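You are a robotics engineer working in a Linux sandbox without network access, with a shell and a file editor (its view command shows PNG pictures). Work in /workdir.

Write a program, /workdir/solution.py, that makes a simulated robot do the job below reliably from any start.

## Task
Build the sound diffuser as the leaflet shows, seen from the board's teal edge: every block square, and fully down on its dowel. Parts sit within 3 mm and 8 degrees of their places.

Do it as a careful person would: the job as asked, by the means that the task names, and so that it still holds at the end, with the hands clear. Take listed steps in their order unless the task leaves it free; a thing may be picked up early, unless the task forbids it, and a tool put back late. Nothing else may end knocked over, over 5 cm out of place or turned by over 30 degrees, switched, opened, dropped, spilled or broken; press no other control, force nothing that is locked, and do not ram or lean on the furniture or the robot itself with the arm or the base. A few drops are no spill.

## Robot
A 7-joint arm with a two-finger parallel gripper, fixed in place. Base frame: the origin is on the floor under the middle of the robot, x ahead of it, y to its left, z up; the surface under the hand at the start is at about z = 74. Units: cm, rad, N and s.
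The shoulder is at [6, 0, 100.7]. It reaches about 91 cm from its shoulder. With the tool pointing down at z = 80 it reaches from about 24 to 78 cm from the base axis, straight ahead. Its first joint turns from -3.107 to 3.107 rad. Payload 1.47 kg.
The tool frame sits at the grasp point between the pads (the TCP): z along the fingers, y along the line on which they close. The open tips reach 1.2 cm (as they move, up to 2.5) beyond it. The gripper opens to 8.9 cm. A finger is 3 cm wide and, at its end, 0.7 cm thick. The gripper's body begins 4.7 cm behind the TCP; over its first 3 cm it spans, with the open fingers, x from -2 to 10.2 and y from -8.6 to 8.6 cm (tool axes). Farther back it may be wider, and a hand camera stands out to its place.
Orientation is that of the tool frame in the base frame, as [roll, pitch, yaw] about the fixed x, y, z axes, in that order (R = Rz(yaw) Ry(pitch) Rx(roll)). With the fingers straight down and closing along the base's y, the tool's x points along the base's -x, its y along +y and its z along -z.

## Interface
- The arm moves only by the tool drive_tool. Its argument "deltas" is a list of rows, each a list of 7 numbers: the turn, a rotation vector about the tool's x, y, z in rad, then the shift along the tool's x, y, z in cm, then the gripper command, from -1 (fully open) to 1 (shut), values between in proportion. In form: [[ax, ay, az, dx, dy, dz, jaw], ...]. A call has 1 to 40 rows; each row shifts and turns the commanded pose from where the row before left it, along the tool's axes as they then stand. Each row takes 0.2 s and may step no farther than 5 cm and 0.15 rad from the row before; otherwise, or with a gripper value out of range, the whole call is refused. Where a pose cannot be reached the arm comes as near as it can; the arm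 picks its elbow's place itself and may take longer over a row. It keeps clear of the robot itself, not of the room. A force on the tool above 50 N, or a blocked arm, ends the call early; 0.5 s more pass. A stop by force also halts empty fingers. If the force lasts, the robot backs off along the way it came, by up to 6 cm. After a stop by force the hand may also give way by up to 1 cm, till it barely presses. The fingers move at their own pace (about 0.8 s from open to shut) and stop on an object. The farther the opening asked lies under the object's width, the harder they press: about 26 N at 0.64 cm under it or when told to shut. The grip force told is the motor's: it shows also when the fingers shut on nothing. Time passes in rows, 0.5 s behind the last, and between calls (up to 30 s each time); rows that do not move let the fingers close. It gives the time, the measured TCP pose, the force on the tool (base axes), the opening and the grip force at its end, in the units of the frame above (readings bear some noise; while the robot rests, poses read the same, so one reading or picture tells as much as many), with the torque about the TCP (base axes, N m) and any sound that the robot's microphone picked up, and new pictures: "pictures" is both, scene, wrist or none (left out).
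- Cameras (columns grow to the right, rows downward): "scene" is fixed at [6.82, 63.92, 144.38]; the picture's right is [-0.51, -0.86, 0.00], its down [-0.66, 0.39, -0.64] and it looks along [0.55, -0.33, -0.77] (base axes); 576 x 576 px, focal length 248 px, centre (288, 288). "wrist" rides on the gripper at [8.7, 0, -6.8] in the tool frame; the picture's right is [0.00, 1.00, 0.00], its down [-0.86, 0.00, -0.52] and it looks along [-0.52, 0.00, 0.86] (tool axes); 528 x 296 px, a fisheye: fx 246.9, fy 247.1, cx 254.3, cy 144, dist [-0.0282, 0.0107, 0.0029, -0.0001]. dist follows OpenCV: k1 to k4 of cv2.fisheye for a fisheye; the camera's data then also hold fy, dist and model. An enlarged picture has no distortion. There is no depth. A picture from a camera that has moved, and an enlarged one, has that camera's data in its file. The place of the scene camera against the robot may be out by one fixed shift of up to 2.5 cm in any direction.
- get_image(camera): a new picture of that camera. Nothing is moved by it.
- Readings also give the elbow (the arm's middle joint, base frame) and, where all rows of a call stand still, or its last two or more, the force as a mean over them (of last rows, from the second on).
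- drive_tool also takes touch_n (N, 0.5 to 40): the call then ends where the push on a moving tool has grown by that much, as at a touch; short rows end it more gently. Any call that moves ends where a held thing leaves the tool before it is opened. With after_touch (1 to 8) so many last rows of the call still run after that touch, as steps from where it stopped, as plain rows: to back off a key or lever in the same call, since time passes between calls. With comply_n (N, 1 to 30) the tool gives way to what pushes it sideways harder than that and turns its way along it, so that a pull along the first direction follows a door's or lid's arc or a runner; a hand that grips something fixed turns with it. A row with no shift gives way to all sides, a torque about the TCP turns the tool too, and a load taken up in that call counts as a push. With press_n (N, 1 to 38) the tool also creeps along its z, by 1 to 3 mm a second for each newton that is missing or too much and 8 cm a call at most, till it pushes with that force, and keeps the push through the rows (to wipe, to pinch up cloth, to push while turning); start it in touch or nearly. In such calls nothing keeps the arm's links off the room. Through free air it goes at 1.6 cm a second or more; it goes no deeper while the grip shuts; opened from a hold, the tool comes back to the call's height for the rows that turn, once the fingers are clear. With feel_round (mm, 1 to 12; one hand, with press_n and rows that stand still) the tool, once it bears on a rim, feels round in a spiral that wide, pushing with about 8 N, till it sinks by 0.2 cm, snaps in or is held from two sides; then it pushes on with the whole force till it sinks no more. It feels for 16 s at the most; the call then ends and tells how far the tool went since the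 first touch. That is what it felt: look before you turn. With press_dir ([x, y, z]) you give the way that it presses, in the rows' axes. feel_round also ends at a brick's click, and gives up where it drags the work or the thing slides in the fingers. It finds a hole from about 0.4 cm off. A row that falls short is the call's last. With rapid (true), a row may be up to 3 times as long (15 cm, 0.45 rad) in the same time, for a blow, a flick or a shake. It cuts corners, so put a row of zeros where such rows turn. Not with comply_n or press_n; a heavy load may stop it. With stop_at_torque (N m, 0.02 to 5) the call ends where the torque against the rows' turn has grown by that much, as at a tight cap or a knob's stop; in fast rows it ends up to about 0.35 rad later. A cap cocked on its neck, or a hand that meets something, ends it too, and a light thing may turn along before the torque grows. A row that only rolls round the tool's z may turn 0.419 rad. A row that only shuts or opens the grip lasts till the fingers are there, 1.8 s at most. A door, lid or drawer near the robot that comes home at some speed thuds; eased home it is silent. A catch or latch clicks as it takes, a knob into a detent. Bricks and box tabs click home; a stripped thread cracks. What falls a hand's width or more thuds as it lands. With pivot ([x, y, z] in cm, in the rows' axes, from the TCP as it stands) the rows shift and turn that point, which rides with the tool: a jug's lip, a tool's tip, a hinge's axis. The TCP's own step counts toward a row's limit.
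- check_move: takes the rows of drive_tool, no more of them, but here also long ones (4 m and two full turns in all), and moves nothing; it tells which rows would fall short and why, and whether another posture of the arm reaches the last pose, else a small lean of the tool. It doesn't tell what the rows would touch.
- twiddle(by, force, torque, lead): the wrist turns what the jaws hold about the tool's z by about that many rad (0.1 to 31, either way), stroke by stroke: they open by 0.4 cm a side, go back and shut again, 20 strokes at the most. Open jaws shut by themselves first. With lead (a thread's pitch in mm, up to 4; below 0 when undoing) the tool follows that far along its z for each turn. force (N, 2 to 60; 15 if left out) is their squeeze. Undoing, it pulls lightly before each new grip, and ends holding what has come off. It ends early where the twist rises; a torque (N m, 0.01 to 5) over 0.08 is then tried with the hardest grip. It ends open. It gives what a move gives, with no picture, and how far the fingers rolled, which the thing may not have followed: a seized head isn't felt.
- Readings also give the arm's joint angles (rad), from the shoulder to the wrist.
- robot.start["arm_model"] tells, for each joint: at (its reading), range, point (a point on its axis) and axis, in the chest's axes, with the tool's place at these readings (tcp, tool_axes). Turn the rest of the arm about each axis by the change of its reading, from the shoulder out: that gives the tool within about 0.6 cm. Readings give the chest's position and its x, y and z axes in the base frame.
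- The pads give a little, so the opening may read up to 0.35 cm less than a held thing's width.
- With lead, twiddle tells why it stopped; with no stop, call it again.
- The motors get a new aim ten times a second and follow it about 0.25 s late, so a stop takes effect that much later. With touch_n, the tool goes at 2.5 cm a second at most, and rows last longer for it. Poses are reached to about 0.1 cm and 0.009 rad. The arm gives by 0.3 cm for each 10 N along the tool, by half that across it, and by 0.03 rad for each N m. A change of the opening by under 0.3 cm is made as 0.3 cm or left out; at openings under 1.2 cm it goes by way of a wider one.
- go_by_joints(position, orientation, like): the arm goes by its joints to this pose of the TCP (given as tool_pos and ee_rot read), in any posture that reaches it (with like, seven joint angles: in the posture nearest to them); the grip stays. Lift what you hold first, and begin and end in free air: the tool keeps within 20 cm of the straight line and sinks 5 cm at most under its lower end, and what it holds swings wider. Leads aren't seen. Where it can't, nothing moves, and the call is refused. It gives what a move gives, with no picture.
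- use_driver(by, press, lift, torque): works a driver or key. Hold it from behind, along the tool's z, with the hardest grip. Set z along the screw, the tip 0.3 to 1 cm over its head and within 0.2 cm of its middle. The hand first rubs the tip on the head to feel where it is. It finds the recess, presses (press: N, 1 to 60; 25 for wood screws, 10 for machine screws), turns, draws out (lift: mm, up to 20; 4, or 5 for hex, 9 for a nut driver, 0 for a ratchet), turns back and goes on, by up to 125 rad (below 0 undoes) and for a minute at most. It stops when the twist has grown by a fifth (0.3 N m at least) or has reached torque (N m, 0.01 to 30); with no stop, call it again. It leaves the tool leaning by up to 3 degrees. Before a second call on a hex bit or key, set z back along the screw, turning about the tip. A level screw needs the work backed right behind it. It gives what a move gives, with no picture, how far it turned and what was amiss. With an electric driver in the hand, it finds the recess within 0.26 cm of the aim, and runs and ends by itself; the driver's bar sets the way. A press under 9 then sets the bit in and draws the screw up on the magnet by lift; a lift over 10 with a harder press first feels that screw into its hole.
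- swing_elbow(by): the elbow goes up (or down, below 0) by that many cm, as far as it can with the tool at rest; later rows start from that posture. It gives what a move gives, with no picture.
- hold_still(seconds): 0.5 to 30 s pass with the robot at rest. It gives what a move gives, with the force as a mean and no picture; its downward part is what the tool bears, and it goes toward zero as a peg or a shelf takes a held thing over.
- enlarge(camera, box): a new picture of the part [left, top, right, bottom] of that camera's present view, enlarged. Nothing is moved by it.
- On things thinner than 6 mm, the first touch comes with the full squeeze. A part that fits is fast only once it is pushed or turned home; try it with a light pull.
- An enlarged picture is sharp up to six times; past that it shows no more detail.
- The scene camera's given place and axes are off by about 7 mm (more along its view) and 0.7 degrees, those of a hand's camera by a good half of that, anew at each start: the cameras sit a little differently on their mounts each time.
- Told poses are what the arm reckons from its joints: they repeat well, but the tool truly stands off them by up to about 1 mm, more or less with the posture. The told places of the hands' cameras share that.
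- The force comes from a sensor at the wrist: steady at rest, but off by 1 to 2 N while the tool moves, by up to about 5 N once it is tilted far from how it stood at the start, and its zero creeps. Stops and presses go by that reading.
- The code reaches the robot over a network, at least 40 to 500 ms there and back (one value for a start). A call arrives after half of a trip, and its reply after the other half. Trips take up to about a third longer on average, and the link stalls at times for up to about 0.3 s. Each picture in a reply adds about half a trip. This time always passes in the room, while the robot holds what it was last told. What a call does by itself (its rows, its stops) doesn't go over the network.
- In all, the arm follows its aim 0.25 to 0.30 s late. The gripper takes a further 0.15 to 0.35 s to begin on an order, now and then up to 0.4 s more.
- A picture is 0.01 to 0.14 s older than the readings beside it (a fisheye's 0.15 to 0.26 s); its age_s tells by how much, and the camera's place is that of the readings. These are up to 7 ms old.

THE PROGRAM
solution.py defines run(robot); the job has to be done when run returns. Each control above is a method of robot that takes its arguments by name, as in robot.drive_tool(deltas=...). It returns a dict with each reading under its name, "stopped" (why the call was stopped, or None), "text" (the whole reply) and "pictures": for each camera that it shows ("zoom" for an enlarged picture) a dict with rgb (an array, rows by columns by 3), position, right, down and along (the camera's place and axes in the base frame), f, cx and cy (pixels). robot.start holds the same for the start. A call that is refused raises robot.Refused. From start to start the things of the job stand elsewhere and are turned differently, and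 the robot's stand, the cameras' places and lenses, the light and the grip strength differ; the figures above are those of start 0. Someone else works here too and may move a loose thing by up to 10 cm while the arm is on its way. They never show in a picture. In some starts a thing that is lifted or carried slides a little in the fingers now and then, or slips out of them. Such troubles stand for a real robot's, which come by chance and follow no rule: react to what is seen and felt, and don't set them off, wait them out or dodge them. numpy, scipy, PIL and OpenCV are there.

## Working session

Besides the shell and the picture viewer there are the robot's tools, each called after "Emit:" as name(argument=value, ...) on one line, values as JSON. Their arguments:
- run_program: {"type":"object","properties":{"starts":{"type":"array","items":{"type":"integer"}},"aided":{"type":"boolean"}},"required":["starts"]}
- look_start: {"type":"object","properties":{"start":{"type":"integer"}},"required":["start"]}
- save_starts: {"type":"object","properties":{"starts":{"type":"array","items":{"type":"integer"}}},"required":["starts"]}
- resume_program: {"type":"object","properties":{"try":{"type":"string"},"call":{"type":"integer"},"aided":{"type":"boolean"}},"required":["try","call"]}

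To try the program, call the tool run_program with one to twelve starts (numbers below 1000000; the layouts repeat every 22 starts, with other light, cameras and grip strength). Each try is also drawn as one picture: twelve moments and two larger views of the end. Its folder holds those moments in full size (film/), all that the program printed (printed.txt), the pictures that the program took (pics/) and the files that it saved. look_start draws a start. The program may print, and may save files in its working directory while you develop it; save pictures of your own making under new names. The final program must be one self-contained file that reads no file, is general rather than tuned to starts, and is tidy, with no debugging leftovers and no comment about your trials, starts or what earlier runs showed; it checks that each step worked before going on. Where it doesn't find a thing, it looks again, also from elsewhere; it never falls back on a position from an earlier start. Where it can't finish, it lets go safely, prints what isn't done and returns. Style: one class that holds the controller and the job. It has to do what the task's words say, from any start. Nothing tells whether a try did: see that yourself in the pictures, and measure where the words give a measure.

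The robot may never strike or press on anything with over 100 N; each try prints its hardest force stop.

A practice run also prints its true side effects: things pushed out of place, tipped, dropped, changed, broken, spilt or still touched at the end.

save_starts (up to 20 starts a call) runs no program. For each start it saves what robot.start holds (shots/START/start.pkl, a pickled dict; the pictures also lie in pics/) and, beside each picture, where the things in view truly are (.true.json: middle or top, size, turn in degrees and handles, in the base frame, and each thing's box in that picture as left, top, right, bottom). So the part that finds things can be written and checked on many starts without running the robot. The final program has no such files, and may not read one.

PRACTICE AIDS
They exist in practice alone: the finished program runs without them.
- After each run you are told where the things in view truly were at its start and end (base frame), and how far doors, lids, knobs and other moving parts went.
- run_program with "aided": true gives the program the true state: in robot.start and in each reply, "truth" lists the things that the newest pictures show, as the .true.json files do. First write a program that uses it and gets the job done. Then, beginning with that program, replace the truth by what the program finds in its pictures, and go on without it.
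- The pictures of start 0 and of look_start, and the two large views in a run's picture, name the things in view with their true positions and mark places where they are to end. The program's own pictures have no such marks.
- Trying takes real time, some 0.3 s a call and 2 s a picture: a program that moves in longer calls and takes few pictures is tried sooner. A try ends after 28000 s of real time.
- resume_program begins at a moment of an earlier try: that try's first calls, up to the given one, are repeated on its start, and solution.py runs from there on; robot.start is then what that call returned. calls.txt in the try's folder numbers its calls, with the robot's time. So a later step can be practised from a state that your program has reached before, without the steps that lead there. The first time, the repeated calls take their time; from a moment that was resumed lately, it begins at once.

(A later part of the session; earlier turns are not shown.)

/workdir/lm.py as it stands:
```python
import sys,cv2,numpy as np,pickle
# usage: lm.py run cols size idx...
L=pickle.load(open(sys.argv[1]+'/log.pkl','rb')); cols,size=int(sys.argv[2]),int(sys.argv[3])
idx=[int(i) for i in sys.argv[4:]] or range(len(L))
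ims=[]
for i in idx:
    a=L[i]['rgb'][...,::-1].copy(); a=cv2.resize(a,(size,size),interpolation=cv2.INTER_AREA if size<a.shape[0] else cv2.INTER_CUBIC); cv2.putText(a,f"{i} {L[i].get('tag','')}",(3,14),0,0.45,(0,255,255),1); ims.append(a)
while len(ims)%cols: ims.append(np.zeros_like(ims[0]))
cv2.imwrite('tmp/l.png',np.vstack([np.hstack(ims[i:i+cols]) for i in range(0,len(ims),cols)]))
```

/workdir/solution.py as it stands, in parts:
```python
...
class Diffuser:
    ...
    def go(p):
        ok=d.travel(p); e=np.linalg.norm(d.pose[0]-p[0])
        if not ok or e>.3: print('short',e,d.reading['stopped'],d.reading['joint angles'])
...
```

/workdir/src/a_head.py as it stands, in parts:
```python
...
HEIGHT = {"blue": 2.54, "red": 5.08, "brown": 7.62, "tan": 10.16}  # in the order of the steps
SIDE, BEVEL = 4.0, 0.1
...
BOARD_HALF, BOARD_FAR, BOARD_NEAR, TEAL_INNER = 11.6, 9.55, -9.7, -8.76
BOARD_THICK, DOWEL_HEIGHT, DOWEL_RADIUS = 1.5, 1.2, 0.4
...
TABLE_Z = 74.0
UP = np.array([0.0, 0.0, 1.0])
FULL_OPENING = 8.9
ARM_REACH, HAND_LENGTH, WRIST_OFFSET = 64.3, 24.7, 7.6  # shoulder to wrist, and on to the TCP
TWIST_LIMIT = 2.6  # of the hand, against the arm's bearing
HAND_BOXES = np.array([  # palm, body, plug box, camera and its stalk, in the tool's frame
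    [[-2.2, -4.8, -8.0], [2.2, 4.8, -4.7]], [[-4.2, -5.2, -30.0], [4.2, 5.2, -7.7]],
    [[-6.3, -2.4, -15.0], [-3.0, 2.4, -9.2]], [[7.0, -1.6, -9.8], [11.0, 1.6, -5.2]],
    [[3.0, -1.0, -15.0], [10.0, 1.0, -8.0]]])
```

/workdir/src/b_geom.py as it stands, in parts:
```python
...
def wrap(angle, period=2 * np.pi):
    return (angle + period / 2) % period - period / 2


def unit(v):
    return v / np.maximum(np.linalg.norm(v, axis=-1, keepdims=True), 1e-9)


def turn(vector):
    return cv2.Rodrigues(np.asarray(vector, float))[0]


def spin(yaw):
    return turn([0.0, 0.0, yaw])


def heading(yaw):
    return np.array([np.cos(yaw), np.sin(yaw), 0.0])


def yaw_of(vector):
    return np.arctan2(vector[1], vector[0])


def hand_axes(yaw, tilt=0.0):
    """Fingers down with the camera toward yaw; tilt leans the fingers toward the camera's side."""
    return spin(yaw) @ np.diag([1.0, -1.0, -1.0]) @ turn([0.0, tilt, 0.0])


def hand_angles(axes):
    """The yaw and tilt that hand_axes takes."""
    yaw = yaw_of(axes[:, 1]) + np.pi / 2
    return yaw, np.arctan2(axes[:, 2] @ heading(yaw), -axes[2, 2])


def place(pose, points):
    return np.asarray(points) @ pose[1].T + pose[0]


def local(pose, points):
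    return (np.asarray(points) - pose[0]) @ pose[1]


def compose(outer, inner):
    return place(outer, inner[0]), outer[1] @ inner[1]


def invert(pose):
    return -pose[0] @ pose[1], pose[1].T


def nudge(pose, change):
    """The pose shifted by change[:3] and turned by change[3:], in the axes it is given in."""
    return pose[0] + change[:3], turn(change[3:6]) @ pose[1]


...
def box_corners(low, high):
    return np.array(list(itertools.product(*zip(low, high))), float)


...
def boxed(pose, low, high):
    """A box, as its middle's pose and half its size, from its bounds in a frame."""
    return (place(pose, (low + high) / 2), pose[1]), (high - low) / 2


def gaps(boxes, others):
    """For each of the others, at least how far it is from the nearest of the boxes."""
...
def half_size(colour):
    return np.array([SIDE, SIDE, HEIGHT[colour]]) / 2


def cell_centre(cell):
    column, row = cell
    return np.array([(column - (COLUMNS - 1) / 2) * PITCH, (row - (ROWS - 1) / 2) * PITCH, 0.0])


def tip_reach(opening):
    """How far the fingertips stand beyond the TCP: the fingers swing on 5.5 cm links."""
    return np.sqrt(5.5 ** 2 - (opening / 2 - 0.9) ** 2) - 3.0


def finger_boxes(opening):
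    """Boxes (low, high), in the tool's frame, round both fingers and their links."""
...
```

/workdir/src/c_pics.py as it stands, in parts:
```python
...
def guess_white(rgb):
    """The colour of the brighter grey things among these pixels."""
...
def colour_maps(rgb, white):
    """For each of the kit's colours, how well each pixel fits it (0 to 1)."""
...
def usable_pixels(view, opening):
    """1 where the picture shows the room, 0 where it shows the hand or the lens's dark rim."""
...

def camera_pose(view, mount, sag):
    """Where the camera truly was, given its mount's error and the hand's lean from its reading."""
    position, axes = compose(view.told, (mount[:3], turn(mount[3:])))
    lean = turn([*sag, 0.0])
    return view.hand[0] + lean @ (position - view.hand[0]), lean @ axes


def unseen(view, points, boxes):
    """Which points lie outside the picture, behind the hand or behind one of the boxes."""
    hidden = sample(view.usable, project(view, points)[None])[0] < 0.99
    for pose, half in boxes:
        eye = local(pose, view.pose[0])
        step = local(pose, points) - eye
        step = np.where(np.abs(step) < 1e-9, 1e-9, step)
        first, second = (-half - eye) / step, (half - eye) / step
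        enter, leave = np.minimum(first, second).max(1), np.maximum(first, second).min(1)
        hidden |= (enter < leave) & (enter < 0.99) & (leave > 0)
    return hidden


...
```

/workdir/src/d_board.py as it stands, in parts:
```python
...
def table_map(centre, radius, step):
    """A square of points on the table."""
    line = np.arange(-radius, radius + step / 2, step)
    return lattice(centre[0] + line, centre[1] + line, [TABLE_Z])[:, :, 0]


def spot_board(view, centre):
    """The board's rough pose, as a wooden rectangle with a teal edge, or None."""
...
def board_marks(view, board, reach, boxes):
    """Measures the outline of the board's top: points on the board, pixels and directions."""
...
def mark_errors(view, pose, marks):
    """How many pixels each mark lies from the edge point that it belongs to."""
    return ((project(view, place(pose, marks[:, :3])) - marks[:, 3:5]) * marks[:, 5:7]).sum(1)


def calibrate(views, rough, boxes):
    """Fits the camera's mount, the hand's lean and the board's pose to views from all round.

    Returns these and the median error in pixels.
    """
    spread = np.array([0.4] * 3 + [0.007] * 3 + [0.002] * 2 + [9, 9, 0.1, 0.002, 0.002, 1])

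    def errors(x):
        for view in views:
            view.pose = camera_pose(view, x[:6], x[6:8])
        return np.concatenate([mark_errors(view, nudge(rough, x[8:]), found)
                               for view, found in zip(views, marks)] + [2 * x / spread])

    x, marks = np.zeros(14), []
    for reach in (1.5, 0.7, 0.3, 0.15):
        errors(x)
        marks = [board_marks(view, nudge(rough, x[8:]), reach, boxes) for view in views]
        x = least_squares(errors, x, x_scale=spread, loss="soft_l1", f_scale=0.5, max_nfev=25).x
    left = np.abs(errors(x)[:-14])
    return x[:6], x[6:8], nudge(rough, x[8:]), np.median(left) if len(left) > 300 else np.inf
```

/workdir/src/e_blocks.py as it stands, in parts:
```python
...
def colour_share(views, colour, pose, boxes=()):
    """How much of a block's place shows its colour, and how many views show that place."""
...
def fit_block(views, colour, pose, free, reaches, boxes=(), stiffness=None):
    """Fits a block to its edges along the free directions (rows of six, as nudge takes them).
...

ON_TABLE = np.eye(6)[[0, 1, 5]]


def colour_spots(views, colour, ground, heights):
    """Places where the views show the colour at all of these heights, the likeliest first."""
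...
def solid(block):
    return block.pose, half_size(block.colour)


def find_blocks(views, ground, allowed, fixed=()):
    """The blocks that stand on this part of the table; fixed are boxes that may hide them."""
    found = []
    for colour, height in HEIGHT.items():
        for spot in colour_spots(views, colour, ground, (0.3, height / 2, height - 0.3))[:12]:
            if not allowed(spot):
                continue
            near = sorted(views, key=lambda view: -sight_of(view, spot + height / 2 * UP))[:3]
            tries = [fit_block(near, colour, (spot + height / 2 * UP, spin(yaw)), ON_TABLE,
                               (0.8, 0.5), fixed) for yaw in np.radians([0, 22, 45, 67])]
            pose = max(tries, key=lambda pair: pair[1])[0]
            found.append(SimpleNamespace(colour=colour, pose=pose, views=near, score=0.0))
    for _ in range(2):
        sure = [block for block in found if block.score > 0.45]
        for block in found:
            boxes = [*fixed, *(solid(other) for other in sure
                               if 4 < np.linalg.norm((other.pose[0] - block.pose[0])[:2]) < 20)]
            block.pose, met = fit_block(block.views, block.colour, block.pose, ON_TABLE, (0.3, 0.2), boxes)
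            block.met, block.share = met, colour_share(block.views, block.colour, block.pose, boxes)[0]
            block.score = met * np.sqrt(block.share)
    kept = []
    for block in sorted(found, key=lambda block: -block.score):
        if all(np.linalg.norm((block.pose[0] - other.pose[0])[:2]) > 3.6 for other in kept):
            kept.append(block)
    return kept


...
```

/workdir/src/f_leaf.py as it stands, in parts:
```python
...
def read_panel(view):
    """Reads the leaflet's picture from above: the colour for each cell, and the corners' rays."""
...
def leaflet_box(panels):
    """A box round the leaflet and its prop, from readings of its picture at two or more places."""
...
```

```bash
cd /workdir
python3 - <<'E'
s=open('src/a_head.py').read()
s+='''
# How the blocks are handled.
CRUISE_Z = TABLE_Z + BOARD_THICK + max(HEIGHT.values()) + 1.6  # nothing travels lower than this
GRIP_DEPTH = 2.0  # of the fingertips, under a block's top
RELEASE_OPENING = 5.2
WIDE = (106, 0, 402, 296)  # the middle of the wrist camera's picture

'''
open('src/a_head.py','w').write(s.replace('''[10.0, 1.0, -8.0]]])


''','''[10.0, 1.0, -8.0]]])

'''))
s=open('src/c_pics.py').read()
a=s.index('def camera_pose'); b=s.index('def unseen')
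s=s[:a]+'''def camera_pose(view, mount):
    """Where the camera truly was, given its mount's error."""
    return compose(view.told, (mount[:3], turn(mount[3:])))


'''+s[b:]
open('src/c_pics.py','w').write(s)
s=open('src/d_board.py').read()
a=s.index('def calibrate')
s=s[:a]+'''def calibrate(views, rough):
    """Fits the camera's mount and the board's pose to views from all round.

    Returns these and the median error in pixels.
    """
    spread = np.array([0.4] * 3 + [0.007] * 3 + [9, 9, 0.1, 0.002, 0.002, 1])

    def errors(x):
        for view in views:
            view.pose = camera_pose(view, x[:6])
        return np.concatenate([mark_errors(view, nudge(rough, x[6:]), found)
                               for view, found in zip(views, marks)] + [2 * x / spread])

    x, marks = np.zeros(12), []
    for reach in (1.5, 0.7, 0.3, 0.15):
        errors(x)
        marks = [board_marks(view, nudge(rough, x[6:]), reach, ()) for view in views]
        x = least_squares(errors, x, x_scale=spread, loss="soft_l1", f_scale=0.5, max_nfev=25).x
    left = np.abs(errors(x)[:-12])
    return x[:6], nudge(rough, x[6:]), np.median(left) if len(left) > 300 else np.inf


'''
open('src/d_board.py','w').write(s)
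E
cat > src/k_class.py <<'E'
class Diffuser:
    """The controller and the job."""

    def __init__(self, robot):
        self.robot = robot
        self.reading = self.pose = None
        self.note(robot.start)
        self.shoulder = np.add(robot.start["chest position"], robot.start["arm_model"]["point"][1])
        self.opening = FULL_OPENING
        self.mount = np.zeros(6)  # the error in the wrist camera's given pose
        self.white = None
        self.board = None
        self.leaflet = None
        self.plan = {}  # the colour that belongs on each cell
        self.built = {}  # the block that stands on each cell
        self.loose = []  # the blocks on the table
        self.load = None  # the block in the hand, with its pose in the tool's frame

    # ------------------------------------------------------------ moving

    def note(self, reading):
        self.reading = reading
        self.pose = (np.array(reading["tool_pos"], float),
                     Rotation.from_euler("xyz", reading["ee_rot"]).as_matrix())
        return reading

    def drive(self, poses, **options):
        """Goes through the poses, a row for each. False if it was stopped on the way."""
        jaw = float(np.clip(1 - 2 * self.opening / FULL_OPENING, -1, 1))
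        rows = []
        for before, after in zip([self.pose] + poses, poses):
            shift, axes = compose(invert(before), after)
            rows.append([*Rotation.from_matrix(axes).as_rotvec().tolist(), *shift.tolist(), jaw])
        for first in range(0, len(rows), 40):
            if self.note(self.robot.drive_tool(deltas=rows[first:first + 40], **options))["stopped"]:
                return False
        return True

    def rest(self):
        self.note(self.robot.hold_still(seconds=0.6))

    def set_fingers(self, opening):
        self.opening = opening
        self.drive([self.pose] * 3)

    def shift(self, by, step=3.0, **options):
        count = int(np.linalg.norm(by) / step) + 1
        return self.drive([(self.pose[0] + by * k / count, self.pose[1])
                           for k in range(1, count + 1)], **options)

    def polar(self, pose):
        """Radius and bearing from the shoulder, height, twist against the bearing, and tilt."""
        offset = pose[0] - self.shoulder
        yaw, tilt = hand_angles(pose[1])
        return np.array([np.hypot(*offset[:2]), yaw_of(offset), pose[0][2],
                         wrap(yaw - yaw_of(offset)), tilt])

    def posed(self, radius, bearing, z, twist=0.0, tilt=0.0):
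        position = self.shoulder + radius * heading(bearing)
        return np.array([*position[:2], z]), hand_axes(bearing + twist, tilt)

    def wrist(self, pose):
        """Where the forearm ends."""
        flange = pose[0] - HAND_LENGTH * pose[1][:, 2]
        return flange + WRIST_OFFSET * (pose[1] @ unit(local(pose, self.shoulder) * [1, 1, 0]))

    def overreach(self, pose):
        return np.linalg.norm(self.wrist(pose) - self.shoulder) - ARM_REACH

    def drawn_in(self, pose):
        """The pose, drawn toward the shoulder as far as the arm's reach asks."""
        for _ in range(3):
            inward = unit((self.shoulder - pose[0]) * [1, 1, 0])
            pose = pose[0] + inward * max(self.overreach(pose), 0), pose[1]
        return pose

    def arc(self, start, end):
        """Poses from one to the other, round the shoulder."""
        start, end = self.polar(start), self.polar(end)
        radius, bearing, z, twist, tilt = end - start
        length = np.linalg.norm([radius, bearing * max(start[0], end[0]), z])
        count = int(max(length / 3.5, np.hypot(bearing + twist, tilt) / 0.13)) + 1
        return [self.drawn_in(self.posed(*between))
                for between in np.linspace(start, end, count + 1)[1:]]

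    def column(self, pose, load=None):
        """Poses from this one up to where the hand and its load clear all blocks."""
        lowest = pose[0][2] - 2.9
        if load:
            half = half_size(load.colour)
            lowest = min(lowest, place(compose(pose, load.pose), box_corners(-half, half))[:, 2].min())
        rise = max(CRUISE_Z - lowest, 0)
        return [self.drawn_in((pose[0] + z * UP, pose[1]))
                for z in np.linspace(0, rise, int(rise / 2) + 2)]

    def rise(self):
        return self.drive(self.column(self.pose, self.load)[1:])

    def travel(self, goal):
        """Goes to a pose above the blocks; swings inward where the leaflet is in the way."""
        for radius in (99, 60, 54, 48, 42, 36):
            inner = [self.posed(min(radius, r), *rest) for r, *rest in map(self.polar, (self.pose, goal))]
            stops = [self.pose, goal] if radius == 99 else [self.pose, *inner, goal]
            path = [pose for pair in zip(stops, stops[1:]) for pose in self.arc(*pair)]
            if self.leaflet is None:
                break
            room = [gaps(self.hand_boxes(pose, self.opening, self.load), [self.leaflet])[0] for pose in path]
            if min(room) >= min(3.0, room[0] - 0.2, room[-1] - 0.2):
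                break
        return self.drive(path)

    def unfold(self):
        """Takes up the posture for the whole job: elbow up, with the camera facing outward."""
        bearing = self.polar(self.pose)[1]
        position, axes = self.posed(46, bearing, 108, 0, 0.6)
        self.note(self.robot.go_by_joints(
            position=position.tolist(), orientation=Rotation.from_matrix(axes).as_euler("xyz").tolist(),
            like=[float(bearing), -0.3, 0, 2.0, 0, 0.7, 0]))

    # ------------------------------------------------------------ clearance

    def hand_boxes(self, pose, opening, load=None):
        boxes = [boxed(pose, low, high) for low, high in [*HAND_BOXES, *finger_boxes(opening)]]
        wrist = self.wrist(pose)
        along = unit(self.shoulder - wrist)
        across = unit(np.cross(UP, along))
        forearm = wrist, np.column_stack([along, across, np.cross(along, across)])
        boxes.append(boxed(forearm, np.array([-5.0, -7, -5.5]), np.array([25.0, 7, 5.5])))
        if load:
            boxes.append((compose(pose, load.pose), half_size(load.colour)))
        return boxes

    def board_box(self):
        """The board with its brackets."""
        return boxed(self.board, np.array([-BOARD_HALF - 1.5, BOARD_NEAR - 1.5, -BOARD_THICK]),
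                     np.array([BOARD_HALF + 1.5, BOARD_FAR + 1.5, 0.0]))

    def fixed_boxes(self):
        return [self.leaflet, *map(solid, self.built.values())]

    def room(self, poses, opening, load, boxes):
        """How far each of the boxes stays from the hand and its load at these poses."""
        return gaps([box for pose in poses for box in self.hand_boxes(pose, opening, load)], boxes)

    # ------------------------------------------------------------ looking

    def look(self, box=None):
        """A view from the wrist camera: all of it, or a part of it enlarged."""
        self.rest()
        if box is None:
            picture = self.robot.get_image(camera="wrist")["pictures"]["wrist"]
        else:
            picture = self.robot.enlarge(camera="wrist", box=list(box))["pictures"]["zoom"]
        axes = np.column_stack([picture["right"], picture["down"], picture["along"]])
        view = SimpleNamespace(
            rgb=picture["rgb"], hand=self.pose, dist=picture.get("dist"),
            told=(np.array(picture["position"], float), Rotation.from_matrix(axes).as_matrix()),
            focal=np.array([picture["f"], picture.get("fy", picture["f"])]),
            centre=np.array([picture["cx"], picture["cy"]]) - 0.5)
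        view.pose = camera_pose(view, self.mount)
        view.white = guess_white(view.rgb) if self.white is None else self.white
        view.smooth = cv2.GaussianBlur(view.rgb.astype(np.float32), (0, 0), 0.7)
        view.relief = (2 * np.sqrt((view.smooth + 4) / (view.white + 4))).astype(np.float32)
        view.colours = colour_maps(view.smooth, view.white)
        view.usable = usable_pixels(view, self.reading["width"])
        return view

    def look_from(self, pose, box=None):
        if not self.travel(pose):
            raise RuntimeError("the arm was stopped on its way to a viewpoint")
        return self.look(box)

    def find_board(self):
        first = self.polar(self.pose)[1]
        for bearing, radius in itertools.product((first / 2, 0.0, 1.0, -0.8), (46, 54)):
            view = self.look_from(self.posed(radius, bearing, 108, 0, 0.6))
            self.board = spot_board(view, view.pose[0])
            if self.board and self.measure_board():
                return
        raise RuntimeError("the board was not found")

    def measure_board(self):
        """Looks at the board from all round, which also tells how the camera sits on the hand."""
        radius, bearing, *_ = self.polar(self.board)
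        self.white = guess_white(self.look_from(self.posed(radius - 6, bearing, 108, 0, 0.85), WIDE).rgb)
        views = []
        for twist, z, tilt, outward in ((0, 100, 0.5, -3), (2.5, 100, 0, 4), (1.57, 100, 0.4, -2),
                                        (1.57, 91, 0, 1), (0, 91, 0, 0), (-1.57, 91, 0, 1),
                                        (-2.5, 100, 0, 4), (0, 100, 0, 2)):
            position = self.board[0] + outward * heading(bearing + twist)
            pose = np.array([*position[:2], z]), hand_axes(bearing + twist, tilt)
            views.append(self.look_from(pose, WIDE))
        mount, board, error = calibrate(views, self.board)
        if error < 1.0:
            self.mount, self.board = mount, board
        return error < 1.0

    def read_leaflet(self):
        """Reads the plan until two places of view agree on it."""
        radius, bearing, *_ = self.polar(self.board)
        panels = []
        for z, aside in itertools.product((108, 114), (-0.3, 0.0, -0.55, 0.3)):
            self.travel(self.posed(radius - 6, bearing + aside, z, -0.8 * aside, 0.9))
            for across in (0, 125, -106):
                panel = read_panel(self.look(np.add(WIDE, [across, 0, across, 0]).tolist()))
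                if panel:
                    panels.append(panel)
                    agreeing = [other for other in panels if other.plan == panel.plan]
                    if np.linalg.norm(agreeing[0].eye - panel.eye) > 8:
                        self.plan, self.leaflet = panel.plan, leaflet_box(agreeing)
                        return
                    break
        raise RuntimeError("the leaflet could not be read")

    def on_table(self, point):
        """Whether a loose block could stand here."""
        block = [((np.array([*point[:2], TABLE_Z + 1]), np.eye(3)), np.ones(3))]
        return (20 < self.polar((point, np.eye(3)))[0] < 92
                and gaps(block, [self.board_box(), self.leaflet]).min() > -0.5)

    def survey(self, offset=0.0):
        """Finds all the loose blocks anew."""
        bearing = self.polar(self.board)[1] + offset
        poses = [self.posed(50, bearing + aside, 108, 0, 0.7) for aside in (-0.75, -0.25, 0.25, 0.75)]
        poses += [self.posed(42, bearing + aside, 104, 0, 0.2) for aside in (0.9, 0.3, -0.3, -0.9)]
        views = [self.look_from(pose) for pose in poses]
        self.loose = find_blocks(views, table_map(self.board[0], 66, 0.4), self.on_table, self.fixed_boxes())

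    def search(self, point):
        """Finds anew the loose blocks round this point."""
        radius, bearing, *_ = self.polar((point, np.eye(3)))
        radius = np.clip(radius - 4, 38, 60)
        tilt = 0.5 + (self.polar((point, np.eye(3)))[0] - radius - 4) / 40
        self.rise()
        views = [self.look_from(self.posed(radius, bearing + aside / radius, 106, 0, tilt))
                 for aside in (-12, 0, 12)]
        found = find_blocks(views, table_map(point, 26, 0.4), self.on_table, self.fixed_boxes())
        found = [block for block in found if apart(block.pose[0], point) < 22]
        self.loose = found + [block for block in self.loose if apart(block.pose[0], point) > 20
                              and all(apart(block.pose[0], new.pose[0]) > 3.6 for new in found)]

    def still_there(self, block, view):
        """Refines a block's pose from a view close above it. False if it has gone."""
        boxes = self.fixed_boxes() + [solid(other) for other in self.loose if other is not block]
        pose, met = fit_block([view], block.colour, block.pose, ON_TABLE, (0.6, 0.3, 0.15), boxes)
        if met * np.sqrt(colour_share([view], block.colour, pose, boxes)[0]) < SURE:
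            return False
        block.pose = pose
        return True

    def measure_load(self, view):
        """Finds how the block sits in the fingers. False if it isn't there."""
        x, y, z = view.hand[1].T
        free = [[*x, 0, 0, 0], [*z, 0, 0, 0], [0, 0, 0, *y]]
        pose, met = fit_block([view], self.load.colour, compose(view.hand, self.load.pose), free,
                              (0.6, 0.3, 0.15))
        self.load.pose = compose(invert(view.hand), pose)
        return met > SURE

    # ------------------------------------------------------------ picking

    def grasps(self, block, tilts, skews):
        """The ways to take a block by its top that the arm can reach, each with its cost."""
        others = [other for other in self.loose if other is not block]
        boxes = [*map(solid, others), self.board_box(), *self.fixed_boxes()]
        top = block.pose[0] + half_size(block.colour) * UP
        for side, tilt, skew in itertools.product(range(4), tilts, skews):
            yaw = yaw_of(block.pose[1][:, 0]) + side * np.pi / 2 + skew
            tip = tip_reach(SIDE) * np.cos(tilt) + 1.5 * np.sin(tilt)
            pose = top + (tip - GRIP_DEPTH) * UP - 1.3 * np.sin(tilt) * heading(yaw), hand_axes(yaw, tilt)
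            twist = abs(self.polar(pose)[3])
            if twist > TWIST_LIMIT or self.overreach(pose) > 0:
                continue
            load = SimpleNamespace(colour=block.colour, pose=compose(invert(pose), block.pose))
            for play in (2.2, 1.2):
                opening = SIDE * (np.cos(skew) + abs(np.sin(skew))) + play
                room = self.room(self.column(pose, load)[:-1:2], opening, load, boxes)
                if room[len(others):].min() < 0.2:
                    continue
                blockers = [other for other, gap in zip(others, room) if gap < 0.45]
                cost = (100 * len(blockers) + 10 * (tilt > 0) + 3 * tilt + 8 * abs(skew) + 0.3 * twist
                        - 0.6 * play - min(room.min(), 2.0))
                yield SimpleNamespace(block=block, pose=pose, opening=opening, load=load, cost=cost,
                                      blockers=blockers, upright=tilt == 0)

    def best_grasp(self, blocks):
        found = []
        for tilts, skews in (([0], [0]), (np.arange(0.15, 1.0, 0.15), [0]),
                             (np.arange(0.3, 1.0, 0.15), [-0.4, -0.2, 0.2, 0.4])):
            found += [grasp for block in blocks for grasp in self.grasps(block, tilts, skews)]
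            if any(not grasp.blockers for grasp in found):
                break
        if not found:
            raise RuntimeError(f"a {blocks[0].colour} block is out of reach")
        return min(found, key=lambda grasp: grasp.cost)

    def pick(self, grasp):
        """Takes the block and lifts it. False, with the table looked at again, if that fails."""
        block, self.opening = grasp.block, grasp.opening
        if not self.still_there(block, self.look_from(self.column(grasp.pose)[-1], WIDE)):
            self.search(block.pose[0])
            return False
        pose = compose(block.pose, invert(grasp.load.pose))
        *way, above = self.column(pose)
        if self.travel(above) and self.drive(way[::-1], touch_n=5):
            self.set_fingers(0.0)
            if SIDE - 0.4 < self.reading["width"] < grasp.opening - 0.5:
                self.loose.remove(block)
                self.load = SimpleNamespace(colour=block.colour, pose=compose(invert(self.pose), block.pose))
                self.load.pose[0][1] = 0.0
                return self.rise() or self.recover()
            self.set_fingers(grasp.opening)
        self.search(block.pose[0])
        return False

    def recover(self):
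        raise RuntimeError("lost: " + str(self.reading["stopped"]))

    def free_spot(self):
        """A hand pose that sets the load down on a bare place in easy reach."""
        points = np.float32([block.pose[0][:2] for block in self.loose] + [self.board[0][:2], self.pose[0][:2]] + self.known)
        hull = cv2.convexHull(points)
        boxes = [*map(solid, self.loose), self.board_box(), *self.fixed_boxes()]
        tilt, z = self.polar(self.pose)[4], TABLE_Z - place(compose((0 * UP, self.pose[1]), self.load.pose), -half_size(self.load.colour) * UP)[2]
        bearing, options = self.polar(self.board)[1], []
        for radius, aside in itertools.product(range(40, 66, 4), np.arange(-0.9, 0.91, 0.08)):
            for twist in (0.0, -0.6, 0.6):
                pose = self.posed(radius, bearing + aside, z, twist, tilt)
                if cv2.pointPolygonTest(hull, pose[0][:2].tolist(), True) < -2:
                    continue
                round_it = gaps([(compose(pose, self.load.pose), half_size(self.load.colour))], boxes).min()
                if round_it > 2.5:
                    room = self.room([pose], RELEASE_OPENING + 1, None, boxes).min()
                    if room > 1:
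                        options.append((min(round_it, 8) + min(room, 3) - apart(pose[0], self.pose[0]) / 30 - abs(twist), pose))
        if not options:
            raise RuntimeError("there is no bare place to set a block down")
        return max(options, key=lambda option: option[0])[1]

    def park(self):
        """Sets the load down on the table, where it can be taken from straight above."""
        pose = self.free_spot()
        *way, above = self.column(pose, self.load)
        if not self.travel(above):
            return self.recover()
        self.drive(way[:0:-1], touch_n=5) and self.shift((pose[0][2] - 1 - self.pose[0][2]) * UP, 0.25, touch_n=5)
        position, axes = compose(self.pose, self.load.pose)
        position[2] = TABLE_Z + HEIGHT[self.load.colour] / 2
        self.loose.append(SimpleNamespace(colour=self.load.colour, pose=(position, spin(yaw_of(axes[:, 0])))))
        self.let_go()

    def let_go(self):
        self.set_fingers(max(RELEASE_OPENING, self.reading["width"] + 1.2))
        self.load = None
        self.rise()

    def fetch(self, colour):
        """Takes a block of this colour, upright, after moving what stands in the way."""
        for attempt in range(12):
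            blocks = [block for block in self.loose if block.colour == colour]
            if not blocks:
                self.survey(0.2 * np.sin(attempt + 1))
                continue
            grasp = self.best_grasp(blocks)
            for _ in range(4):
                if grasp.blockers:
                    grasp = self.best_grasp(grasp.blockers)
            if grasp.blockers:
                raise RuntimeError(f"no {colour} block can be got at")
            if self.pick(grasp):
                if grasp.upright and grasp.block in blocks:
                    return
                self.park()
        raise RuntimeError(f"no {colour} block could be taken")

    # ------------------------------------------------------------ placing

    def seat(self, cell, quarter=0):
        """The pose of the block that belongs on a cell."""
        middle = cell_centre(cell) + HEIGHT[self.plan[cell]] / 2 * UP
        return compose(self.board, (middle, spin(quarter * np.pi / 2)))

    def placing(self, cell):
        """The hand's pose with the load seated on a cell, turned to where there is most room."""
        boxes, options = self.fixed_boxes() + [solid(block) for block in self.loose], []
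        for quarter in range(4):
            pose = compose(self.seat(cell, quarter), invert(self.load.pose))
            twist, room = abs(self.polar(pose)[3]), self.room([pose], RELEASE_OPENING, None, boxes)
            fixed = 1 + len(self.built)
            if twist < TWIST_LIMIT and room[:fixed].min() > 0.1:
                options.append((twist - 4 * room[fixed:].min(initial=1.5), quarter))
        return min(options)[1]

    def foot(self):
        """The middle of the load's underside."""
        return place(compose(self.pose, self.load.pose), -half_size(self.load.colour) * UP)

    def line_up(self, point):
        """Brings the load's foot over a point."""
        for _ in range(4):
            self.rest()
            error = (point - self.foot()) * [1, 1, 0]
            if np.linalg.norm(error) < 0.06:
                break
            self.shift(error)

    def set_on(self, cell):
        """Sets the load on its dowel and lets go."""
        quarter = self.placing(cell)
        dowel = place(self.board, cell_centre(cell))
        if not self.travel(self.column(compose(self.seat(cell, quarter), invert(self.load.pose)), self.load)[-1]):
            return self.recover()
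        for attempt in range(4):
            if not self.measure_load(self.look(WIDE)):
                return self.recover()
            pose = compose(self.seat(cell, quarter), invert(self.load.pose))
            entry = 0.6 + max([DOWEL_HEIGHT] + [HEIGHT[block.colour] for other, block in self.built.items()
                                                if apart(other, cell) < 1.5])
            if self.drive(self.column((pose[0] + entry * UP, pose[1]), self.load)[::-1], touch_n=5):
                self.line_up(dowel)
                if self.shift((dowel[2] + DOWEL_HEIGHT + 0.4 - self.foot()[2]) * UP, 0.4, touch_n=5):
                    self.line_up(dowel)
                    self.shift((dowel[2] - 0.6 - self.foot()[2]) * UP, 0.2, touch_n=10)
                    if self.foot()[2] > dowel[2] + 0.4:
                        self.drive([self.pose] * 5, press_n=12, feel_round=4)
                    if self.foot()[2] < dowel[2] + 0.4:
                        self.built[cell] = SimpleNamespace(colour=self.load.colour, pose=self.seat(cell))
                        self.let_go()
                        return self.check_seat(cell)
            self.rise()
        raise RuntimeError("a block would not go onto its dowel")

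    def check_seat(self, cell):
        self.look(WIDE)
        return True

    # ------------------------------------------------------------ the job

    def build(self):
        self.unfold()
        self.find_board()
        self.read_leaflet()
        self.survey()
        self.known = [block.pose[0][:2] for block in self.loose]
        for colour in HEIGHT:
            for cell in sorted((cell for cell in self.plan if self.plan[cell] == colour), key=lambda cell: -cell[1]):
                self.fetch(colour)
                self.set_on(cell)
        self.travel(self.posed(45, self.polar(self.board)[1], 108, 0, 0.6))


def run(robot):
    Diffuser(robot).build()
E
python3 - <<'E'
s=open('src/e_blocks.py').read()
s=s.replace('''ON_TABLE = np.eye(6)[[0, 1, 5]]


''','')
s=s.replace('''        if all(np.linalg.norm((block.pose[0] - other.pose[0])[:2]) > 3.6 for other in kept):''','''        if block.score > SURE and all(apart(block.pose[0], other.pose[0]) > 3.6 for other in kept):''')
s=s.replace('''if 4 < np.linalg.norm((other.pose[0] - block.pose[0])[:2]) < 20)]''','''if 4 < apart(other.pose[0], block.pose[0]) < 20)]''').replace('block.score > 0.45','block.score > SURE')
s=s.replace('''found.append(SimpleNamespace(colour=colour, pose=pose, views=near, score=0.0))''','''found.append(SimpleNamespace(colour=colour, pose=pose, views=near, score=0.0))''')
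open('src/e_blocks.py','w').write(s)
s=open('src/a_head.py').read()
s=s.replace('''WIDE = (106''','''ON_TABLE = np.eye(6)[[0, 1, 5]]  # the ways in which a block can move on the table
SURE = 0.5  # the share of a block's edges and colour that a picture has to show
WIDE = (106''')
open('src/a_head.py','w').write(s)
s=open('src/b_geom.py').read()
s=s.replace('''def turn(vector):''','''def apart(point, other):
    """The distance between two points, seen from above."""
    return np.hypot(point[0] - other[0], point[1] - other[1])


def turn(vector):''')
open('src/b_geom.py','w').write(s)
s=open('src/k_class.py').read()
s=s.replace("self.loose.remove(block)","self.loose = [other for other in self.loose if other is not block]").replace("grasp.block in blocks:","any(grasp.block is block for block in blocks):")
open('src/k_class.py','w').write(s)
E
cat > mk.sh <<'E'
#!/bin/bash
cd /workdir
python3 - "$1" <<'P'
import glob,sys
parts=[open(f).read().strip('\n') for f in sorted(glob.glob('src/*.py'))]
if sys.argv[1]!='final': parts.append(open(sys.argv[1] or 'dev.py').read().strip('\n'))
open('solution.py','w').write('\n\n\n'.join(parts)+'\n')
P
python3 -m py_compile solution.py && wc -l solution.py
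E
chmod +x mk.sh
cat > dev.py <<'E'
import pickle, traceback, time, sys
np.set_printoptions(suppress=True,linewidth=200,precision=2)
class Spy:
    def __init__(s,r): s.r=r; s.start=r.start; s.Refused=r.Refused; s.log=[]; s.n=0
    def __getattr__(s,name):
        def f(**k):
            o=getattr(s.r,name)(**k); s.n+=1
            fr=sys._getframe(1); names=[]
            while fr and len(names)<5: names.append(fr.f_code.co_name); fr=fr.f_back
            s.log.append(dict(n=s.n,call=name,by=names,args={a:(b if a!='deltas' else (len(b),b[-1][-1])) for a,b in k.items()},**{a:b for a,b in o.items() if a not in('pictures',)}))
            return o
        return f
class Dev(Diffuser):
    def __init__(s,r):
        s.views=[]; s.lines=[]; super().__init__(Spy(r))
    def say(s,*a): s.lines.append('%d t%.0f '%(s.robot.n,s.reading['time'])+' '.join(str(x) for x in a))
    def look(s,box=None):
        v=super().look(box); fr=sys._getframe(1); tag=fr.f_code.co_name
        while tag in('look_from','<listcomp>'): fr=fr.f_back; tag=fr.f_code.co_name
        cp=lambda b:SimpleNamespace(colour=b.colour,pose=(b.pose[0].copy(),b.pose[1].copy()))
        s.views.append(dict(tag=tag,n=s.robot.n,rgb=v.rgb,hand=v.hand,dist=v.dist,opening=s.reading['width'],told=v.told,focal=v.focal,centre=v.centre,mount=s.mount,white0=v.white,board=s.board,leaflet=s.leaflet,
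            load=s.load and cp(s.load),loose=[cp(b) for b in s.loose],built={c:cp(b) for c,b in s.built.items()},plan=s.plan))
        return v
    def drive(s,poses,**k):
        ok=super().drive(poses,**k)
        if not ok or 'press_n' in k: s.say('stop',k,'foot',local(s.board,s.foot()) if s.load else None,'F',s.reading['contact_force'],s.reading['torque'],str(s.reading['stopped'])[:70] if 'press_n' not in k else s.reading['text'][:200])
        elif np.linalg.norm(s.pose[0]-poses[-1][0])>.6: s.say('short',s.pose[0]-poses[-1][0],s.polar(s.pose),s.reading['joint angles'])
        return ok
def traced(name):
    def f(s,*a):
        r=getattr(Diffuser,name)(s,*a)
        if name=='measure_board': s.say(name,r,s.mount*10,s.board[0],np.degrees(Rotation.from_matrix(s.board[1]).as_euler('xyz')))
        if name in('survey','search'): s.say(name,len(s.loose),[round(float(b.score),2) for b in s.loose if getattr(b,'score',1)<.7])
        if name=='pick': g=a[0]; s.say(name,r,g.block.colour,g.block.pose[0],s.polar(g.pose),round(g.opening,1),'w',s.reading['width'])
        if name=='measure_load': s.say(name,r,s.load.pose[0]-[0,0,HEIGHT[s.load.colour]/2],round(float(np.degrees(np.arcsin(s.load.pose[1][0,2]))),1))
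        if name in('park','set_on','read_leaflet'): s.say(name,a,r)
        return r
    setattr(Dev,name,f)
for n in ('measure_board','survey','search','pick','measure_load','park','set_on','read_leaflet'): traced(n)
def run(robot):
    d=Dev(robot)
    try: d.build()
    except Exception: print(traceback.format_exc()[-700:])
    print('built',len(d.built),'calls',d.robot.n,'pics',len(d.views),'t',d.reading['time'],'cpu',round(time.process_time()))
    open('trace.txt','w').write('\n'.join(d.lines)+'\n'); pickle.dump(d.views,open('log.pkl','wb')); pickle.dump(d.robot.log,open('calls.pkl','wb'))
E
./mk.sh
cat > t_plan.py <<'E'
import pickle,time,sys
exec(open('solution.py').read())
DB=pickle.load(open('tmp/db.pkl','rb'))
P=[['brown','blue','tan','red','brown'],['red','tan',None,'brown','blue'],[None,'brown','red','blue','tan'],['tan','red','blue',None,'red']]
for s,D in DB.items():
    if D['board'] is None: continue
    d=Diffuser(SimpleNamespace(start=pickle.load(open(f'shots/{s}/start.pkl','rb')))); d.board=D['board']
    d.leaflet=((np.array([300.,0,0]),np.eye(3)),np.ones(3)); d.plan={(c,3-r):P[r][c] for r in range(4) for c in range(5) if P[r][c]}
    d.loose=[SimpleNamespace(colour=n,pose=(c,spin(y))) for n,c,y in D['blocks']]; d.known=[b.pose[0][:2] for b in d.loose]; out=[]; t=time.time()
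    try:
      for colour in HEIGHT:
        for cell in [c for c in d.plan if d.plan[c]==colour]:
            for _ in range(6):
                bl=[b for b in d.loose if b.colour==colour]
                if not bl: break
                g=d.best_grasp(bl)
                while g.blockers: g=d.best_grasp(g.blockers); out.append('B')
                d.loose=[b for b in d.loose if b is not g.block]; d.load=g.load; d.pose=g.pose
                if g.upright and g.block.colour==colour:
                    q=d.placing(cell); tw=d.polar(compose(d.seat(cell,q),invert(d.load.pose)))[3]
                    out.append('.' if abs(tw)<.8 else 'q'); d.built[cell]=SimpleNamespace(colour=colour,pose=d.seat(cell)); break
                p=d.free_spot(); c=compose(p,g.load.pose); d.loose.append(SimpleNamespace(colour=g.block.colour,pose=c))
                out.append('[%s r%.0f t%.2f o%.1f]'%(g.block.colour,d.polar(g.block.pose)[0],d.polar(g.pose)[4],g.opening))
    except RuntimeError as e: out.append(str(e))
    print(s,''.join(out),round(time.time()-t))
E
python3 t_plan.py
```

```text
1075 solution.py
0 .[blue r73 t0.15 o6.2].B[tan r74 t0.15 o6.2][blue r81 t0.45 o6.2].a blue block is out of reach 1
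2 ...[blue r72 t0.30 o6.2]...........[tan r72 t0.15 o6.2].[tan r75 t0.30 o6.2]. 1
3 .q.[blue r64 t0.90 o6.2]............[tan r73 t0.15 o6.2]. 1
4 ...[blue r73 t0.15 o6.2]..q.........[tan r76 t0.30 o6.2]. 1
5 ..[blue r80 t0.45 o5.2].a blue block is out of reach 1
6 ...[blue r83 t0.60 o5.2]...[red r75 t0.30 o6.2].[red r84 t0.60 o6.2]....[brown r75 t0.30 o6.2]....a tan block is out of reach 1
7 ...[blue r74 t0.45 o6.9]............[tan r81 t0.45 o6.2]. 1
8 ...........[brown r74 t0.15 o6.2]...[tan r73 t0.15 o6.2].[tan r73 t0.15 o6.2]. 1
9 ......[red r44 t0.15 o6.2].[red r79 t0.30 o6.2]....[brown r73 t0.15 o6.2]....[tan r71 t0.15 o6.2]. 1
10 ..............[tan r72 t0.15 o6.2].[tan r81 t0.45 o6.2]. 1
11 ..[blue r81 t0.45 o6.2].[blue r49 t0.45 o6.2]............[tan r78 t0.30 o6.2]. 1
12 .[blue r78 t0.30 o6.2].[blue r72 t0.90 o6.2].a blue block is out of reach 1
13 .............[tan r76 t0.30 o6.2].[tan r79 t0.45 o6.2].[tan r78 t0.45 o6.2]. 1
14 ...[blue r83 t0.60 o7.4]..q.[red r48 t0.15 o6.2].q.[brown r75 t0.15 o6.2].[brown r84 t0.75 o6.2]....a tan block is out of reach 1
15 ...[blue r67 t0.60 o5.2]............[tan r80 t0.45 o6.2]. 1
16 ...[blue r74 t0.15 o6.2]........[brown r83 t0.60 o6.2]..... 1
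17 ...[blue r67 t0.45 o5.2]....[red r78 t0.45 o6.2]......... 1
18 ...........[brown r81 t0.45 o6.2]..... 1
19 ......[red r83 t0.60 o6.2].a red block is out of reach 1
20 q.[blue r74 t0.15 o6.2].a blue block is out of reach 1
21 ...........[brown r72 t0.15 o6.2]....[tan r78 t0.45 o6.2]. 1
```

```bash
cd /workdir && sed -i 's/except RuntimeError as e: out.append(str(e))/except RuntimeError as e: out.append(str(e)+str([(np.round(local(d.board,b.pose[0]),1).tolist(),round(d.polar(b.pose)[0]),round(float(np.degrees(wrap(yaw_of(b.pose[1][:,0])-d.polar(b.pose)[1],np.pi\/2))))) for b in bl]))/' t_plan.py && python3 t_plan.py | grep reach
```

```text
0 .[blue r73 t0.15 o6.2].B[tan r74 t0.15 o6.2][blue r81 t0.45 o6.2].a blue block is out of reach[([-0.8, -13.6, -0.2], 43, 7)] 1
5 ..[blue r80 t0.45 o5.2].a blue block is out of reach[([-15.6, 3.0, -0.2], 60, 32)] 1
6 ...[blue r83 t0.60 o5.2]...[red r75 t0.30 o6.2].[red r84 t0.60 o6.2]....[brown r75 t0.30 o6.2]....a tan block is out of reach[([-15.5, 10.7, 3.6], 68, 22)] 1
12 .[blue r78 t0.30 o6.2].[blue r72 t0.90 o6.2].a blue block is out of reach[([-7.2, 13.4, -0.2], 71, -22)] 1
14 ...[blue r83 t0.60 o7.4]..q.[red r48 t0.15 o6.2].q.[brown r75 t0.15 o6.2].[brown r84 t0.75 o6.2]....a tan block is out of reach[([-15.2, 2.8, 3.6], 67, -9)] 1
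19 ......[red r83 t0.60 o6.2].a red block is out of reach[([7.3, 13.9, 1.0], 71, 41)] 1
20 q.[blue r74 t0.15 o6.2].a blue block is out of reach[([1.5, -13.1, -0.2], 43, -14)] 1
```

```bash
cd /workdir && python3 - <<'E'
s=open('src/k_class.py').read()
a=s.index('    def board_box(self)'); b=s.index('    def room(self')
s=s[:a]+'''    def board_boxes(self):
        """The board and the brackets at its corners."""
        low, high = np.array([-BOARD_HALF, BOARD_NEAR, -BOARD_THICK]), np.array([BOARD_HALF, BOARD_FAR, 0.0])
        boxes = [boxed(self.board, low, high)]
        for corner in box_corners(low, high)[::2]:
            middle = corner - np.sign(corner) * [1.0, 1.0, 0.0]
            boxes.append(boxed(self.board, middle - [2.6, 2.6, 0.0], middle + [2.6, 2.6, BOARD_THICK]))
        return boxes

    def fixed_boxes(self):
        return [self.leaflet, *map(solid, self.built.values())]

'''+s[b:]
s=s.replace('[self.board_box(), self.leaflet]','[self.board_boxes()[0], self.leaflet]').replace('self.board_box(),','*self.board_boxes(),')
a=s.index('    def grasps(self'); b=s.index('    def pick(self')
s=s[:a]+'''    def grasps(self, block, tilts, skews):
        """The ways to take a block by its top that the arm can reach, each with its cost."""
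        others = [other for other in self.loose if other is not block]
        boxes = [*map(solid, others), *self.board_boxes(), *self.fixed_boxes()]
        top = block.pose[0] + half_size(block.colour) * UP
        for side, tilt, skew, aside in itertools.product(range(4), tilts, skews, (0.0, -0.7, 0.7)):
            yaw = yaw_of(block.pose[1][:, 0]) + side * np.pi / 2 + skew
            tip = tip_reach(SIDE) * np.cos(tilt) + 1.5 * np.sin(tilt)
            position = top + (tip - GRIP_DEPTH) * UP + (aside - 1.3 * np.sin(tilt)) * heading(yaw)
            pose = position, hand_axes(yaw, tilt)
            twist = abs(self.polar(pose)[3])
            if twist > TWIST_LIMIT or self.overreach(pose) > 0:
                continue
            load = SimpleNamespace(colour=block.colour, pose=compose(invert(pose), block.pose))
            way = self.column(pose, load)
            swept = [(compose(step, load.pose), half_size(block.colour))
                     for step in way if apart(step[0], position) > 0.1]
            for play in (2.2, 1.2):
                opening = SIDE * (np.cos(skew) + abs(np.sin(skew))) + play
                room = gaps(swept + [box for step in way[::3] for box in self.hand_boxes(step, opening)], boxes)
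                if room[len(others):].min() < 0.2:
                    continue
                blockers = [other for other, gap in zip(others, room) if gap < 0.45]
                cost = (100 * len(blockers) + 10 * (tilt > 0) + 3 * tilt + 8 * abs(skew) + 2 * abs(aside)
                        + 0.3 * twist - 0.6 * play - min(room.min(), 2.0))
                yield SimpleNamespace(block=block, pose=pose, opening=opening, load=load, cost=cost,
                                      blockers=blockers, upright=tilt == 0)

    def best_grasp(self, blocks):
        """The best grasp of any of these blocks: from straight above if possible, else leaning."""
        found = []
        for tilts, skews in (([0], [0]), (np.arange(0.15, 1.0, 0.15), [0]),
                             (np.arange(0.3, 1.0, 0.15), [-0.4, -0.2, 0.2, 0.4])):
            found += [grasp for block in blocks for grasp in self.grasps(block, tilts, skews)]
            if any(not grasp.blockers for grasp in found):
                break
        if not found:
            raise RuntimeError(f"a {blocks[0].colour} block is out of reach")
        return min(found, key=lambda grasp: grasp.cost)

'''+s[b:]
open('src/k_class.py','w').write(s)
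E
./mk.sh; python3 t_plan.py
```

```text
1084 solution.py
0 ..[blue r73 t0.15 o6.2].B[tan r74 t0.15 o6.2][blue r81 t0.45 o6.2]....[red r73 t0.15 o6.2]......... 2
2 ..............[tan r72 t0.15 o6.2].[tan r75 t0.30 o6.2]. 2
3 .q.............[tan r73 t0.15 o6.2]. 1
4 ...[blue r73 t0.15 o6.2]..q.........[tan r76 t0.30 o6.2]. 1
5 ...[blue r80 t0.45 o5.2]....[red r75 t0.15 o6.2]....[brown r75 t0.30 o6.2]....[tan r72 t0.15 o6.2]. 2
6 ...[blue r83 t0.60 o5.2]...[red r75 t0.30 o6.2].[red r84 t0.60 o6.2]....[brown r75 t0.30 o6.2]..... 2
7 ...[blue r74 t0.45 o6.9]............[tan r81 t0.45 o6.2]. 2
8 ...........[brown r74 t0.15 o6.2]...[tan r73 t0.15 o6.2].[tan r73 t0.15 o6.2]. 2
9 .......[red r79 t0.30 o6.2]....[brown r73 t0.15 o6.2]..... 1
10 ...............[tan r81 t0.45 o6.2]. 1
11 ..[blue r81 t0.45 o6.2].[blue r49 t0.45 o6.2]............[tan r78 t0.30 o6.2]. 2
12 ...[blue r78 t0.30 o6.2]............[tan r73 t0.15 o6.2]. 1
13 .............[tan r76 t0.30 o6.2].[tan r79 t0.45 o6.2].[tan r78 t0.45 o6.2]. 2
14 ...[blue r83 t0.60 o7.4]..q.[red r48 t0.15 o6.2].q.[brown r75 t0.15 o6.2].[brown r84 t0.75 o6.2]..... 2
15 ...............[tan r80 t0.45 o6.2]. 1
16 ...[blue r74 t0.15 o6.2]........[brown r83 t0.60 o6.2]..... 1
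17 ...q...[red r78 t0.45 o6.2]......... 1
18 ...........[brown r81 t0.45 o6.2]..... 1
19 .......[red r83 t0.60 o6.2]....[brown r75 t0.30 o6.2]....[tan r74 t0.15 o6.2]. 2
20 q..[blue r74 t0.15 o6.2]............[tan r84 t0.60 o6.2]. 1
21 ...............[tan r78 t0.45 o6.2]. 1
```

Emit:
run_program(starts=[3])

```text
start 3: the program ran to its end; ended at 116 s after 87 calls; force stops 0; side effects: none; picture: runs/008_start3/film.png
truly, at the start (base frame, cm): medium diffuser block middle [54.1, 19.6, 77.8], turned -81.0 degrees; short diffuser block middle [71.8, 22.0, 75.3], turned -34.0 degrees; tall diffuser block middle [70.8, 32.9, 79.1], turned 56.0 degrees; low diffuser block middle [40.5, -5.3, 76.5], turned -174.0 degrees; medium diffuser block middle [45.9, 41.8, 77.8], turned 148.0 degrees; low diffuser block middle [38.5, -12.1, 76.5], turned 171.0 degrees; tall diffuser block middle [68.7, -22.5, 79.1], turned -49.0 degrees; medium diffuser block middle [37.3, -44.5, 77.8], turned 73.0 degrees; short diffuser block middle [49.3, -29.1, 75.3], turned 139.0 degrees; medium diffuser block middle [43.7, 29.3, 77.8], turned 90.0 degrees; low diffuser block middle [51.0, -37.0, 76.5], turned 132.0 degrees; short diffuser block middle [69.9, 5.5, 75.3], turned 9.0 degrees; tall diffuser block middle [71.2, -3.5, 79.1], turned 4.0 degrees; tall diffuser block middle [42.3, 21.6, 79.1], turned 152.0 degrees; low diffuser block middle [59.4, 25.6, 76.5], turned 2.0 degrees; short diffuser block middle [60.2, 35.2, 75.3], turned 58.0 degrees
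truly, at the end (base frame, cm): medium diffuser block middle [54.1, 19.6, 77.8], turned -81.0 degrees; short diffuser block middle [71.8, 22.0, 75.3], turned -34.0 degrees; tall diffuser block middle [70.8, 32.9, 79.1], turned 56.0 degrees; low diffuser block middle [40.5, -5.3, 76.5], turned -174.0 degrees; medium diffuser block middle [45.9, 41.8, 77.8], turned 148.0 degrees; low diffuser block middle [38.5, -12.1, 76.5], turned 171.0 degrees; tall diffuser block middle [68.7, -22.5, 79.1], turned -49.0 degrees; medium diffuser block middle [37.3, -44.5, 77.8], turned 73.0 degrees; short diffuser block middle [49.3, -29.1, 75.3], turned 139.0 degrees; medium diffuser block middle [43.7, 29.3, 77.8], turned 90.0 degrees; low diffuser block middle [51.0, -37.0, 76.5], turned 132.0 degrees; short diffuser block middle [69.9, 5.5, 75.3], turned 9.0 degrees; tall diffuser block middle [71.2, -3.5, 79.1], turned 4.0 degrees; tall diffuser block middle [42.3, 21.6, 79.1], turned 152.0 degrees; low diffuser block middle [59.4, 25.6, 76.5], turned 2.0 degrees; short diffuser block middle [60.2, 35.2, 75.3], turned 58.0 degrees
Traceback (most recent call last):
  File "solution.py", line 1081, in run
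    try: d.build()
         ~~~~~~~^^
  File "solution.py", line 1026, in build
    self.read_leaflet()
    ~~~~~~~~~~~~~~~~~^^
  File "solution.py", line 1070, in f
    r=getattr(Diffuser,name)(s,*a)
  File "solution.py", line 792, in read_leaflet
    raise RuntimeError("the leaflet could not be read")
RuntimeError: the leaflet could not be read

built 0 calls 87 pics 34 t 115.1 cpu 2
```

```bash
cd /workdir && cat runs/008_start3/trace.txt; python3 lm.py runs/008_start3 4 380 1 9 10 11 13 14 16 17; sed -n 20,60p solution.py | head -5; wc -l src/*
```

```text
31 t50 measure_board True [ -1.83  -1.11 -12.45  -0.03   0.01   0.01] [56.1   1.05 75.51] [ -0.06   0.07 -89.98]
LEAFLET_EXTENT = np.array([[-2.82, -0.55, -1.5], [0.7, 2.0, 0.03]])  # in widths of its plan

# The robot and its table.
TABLE_Z = 74.0
UP = np.array([0.0, 0.0, 1.0])
   41 src/a_head.py
  120 src/b_geom.py
  124 src/c_pics.py
   79 src/d_board.py
  133 src/e_blocks.py
   75 src/f_leaf.py
  462 src/k_class.py
 1034 total
```

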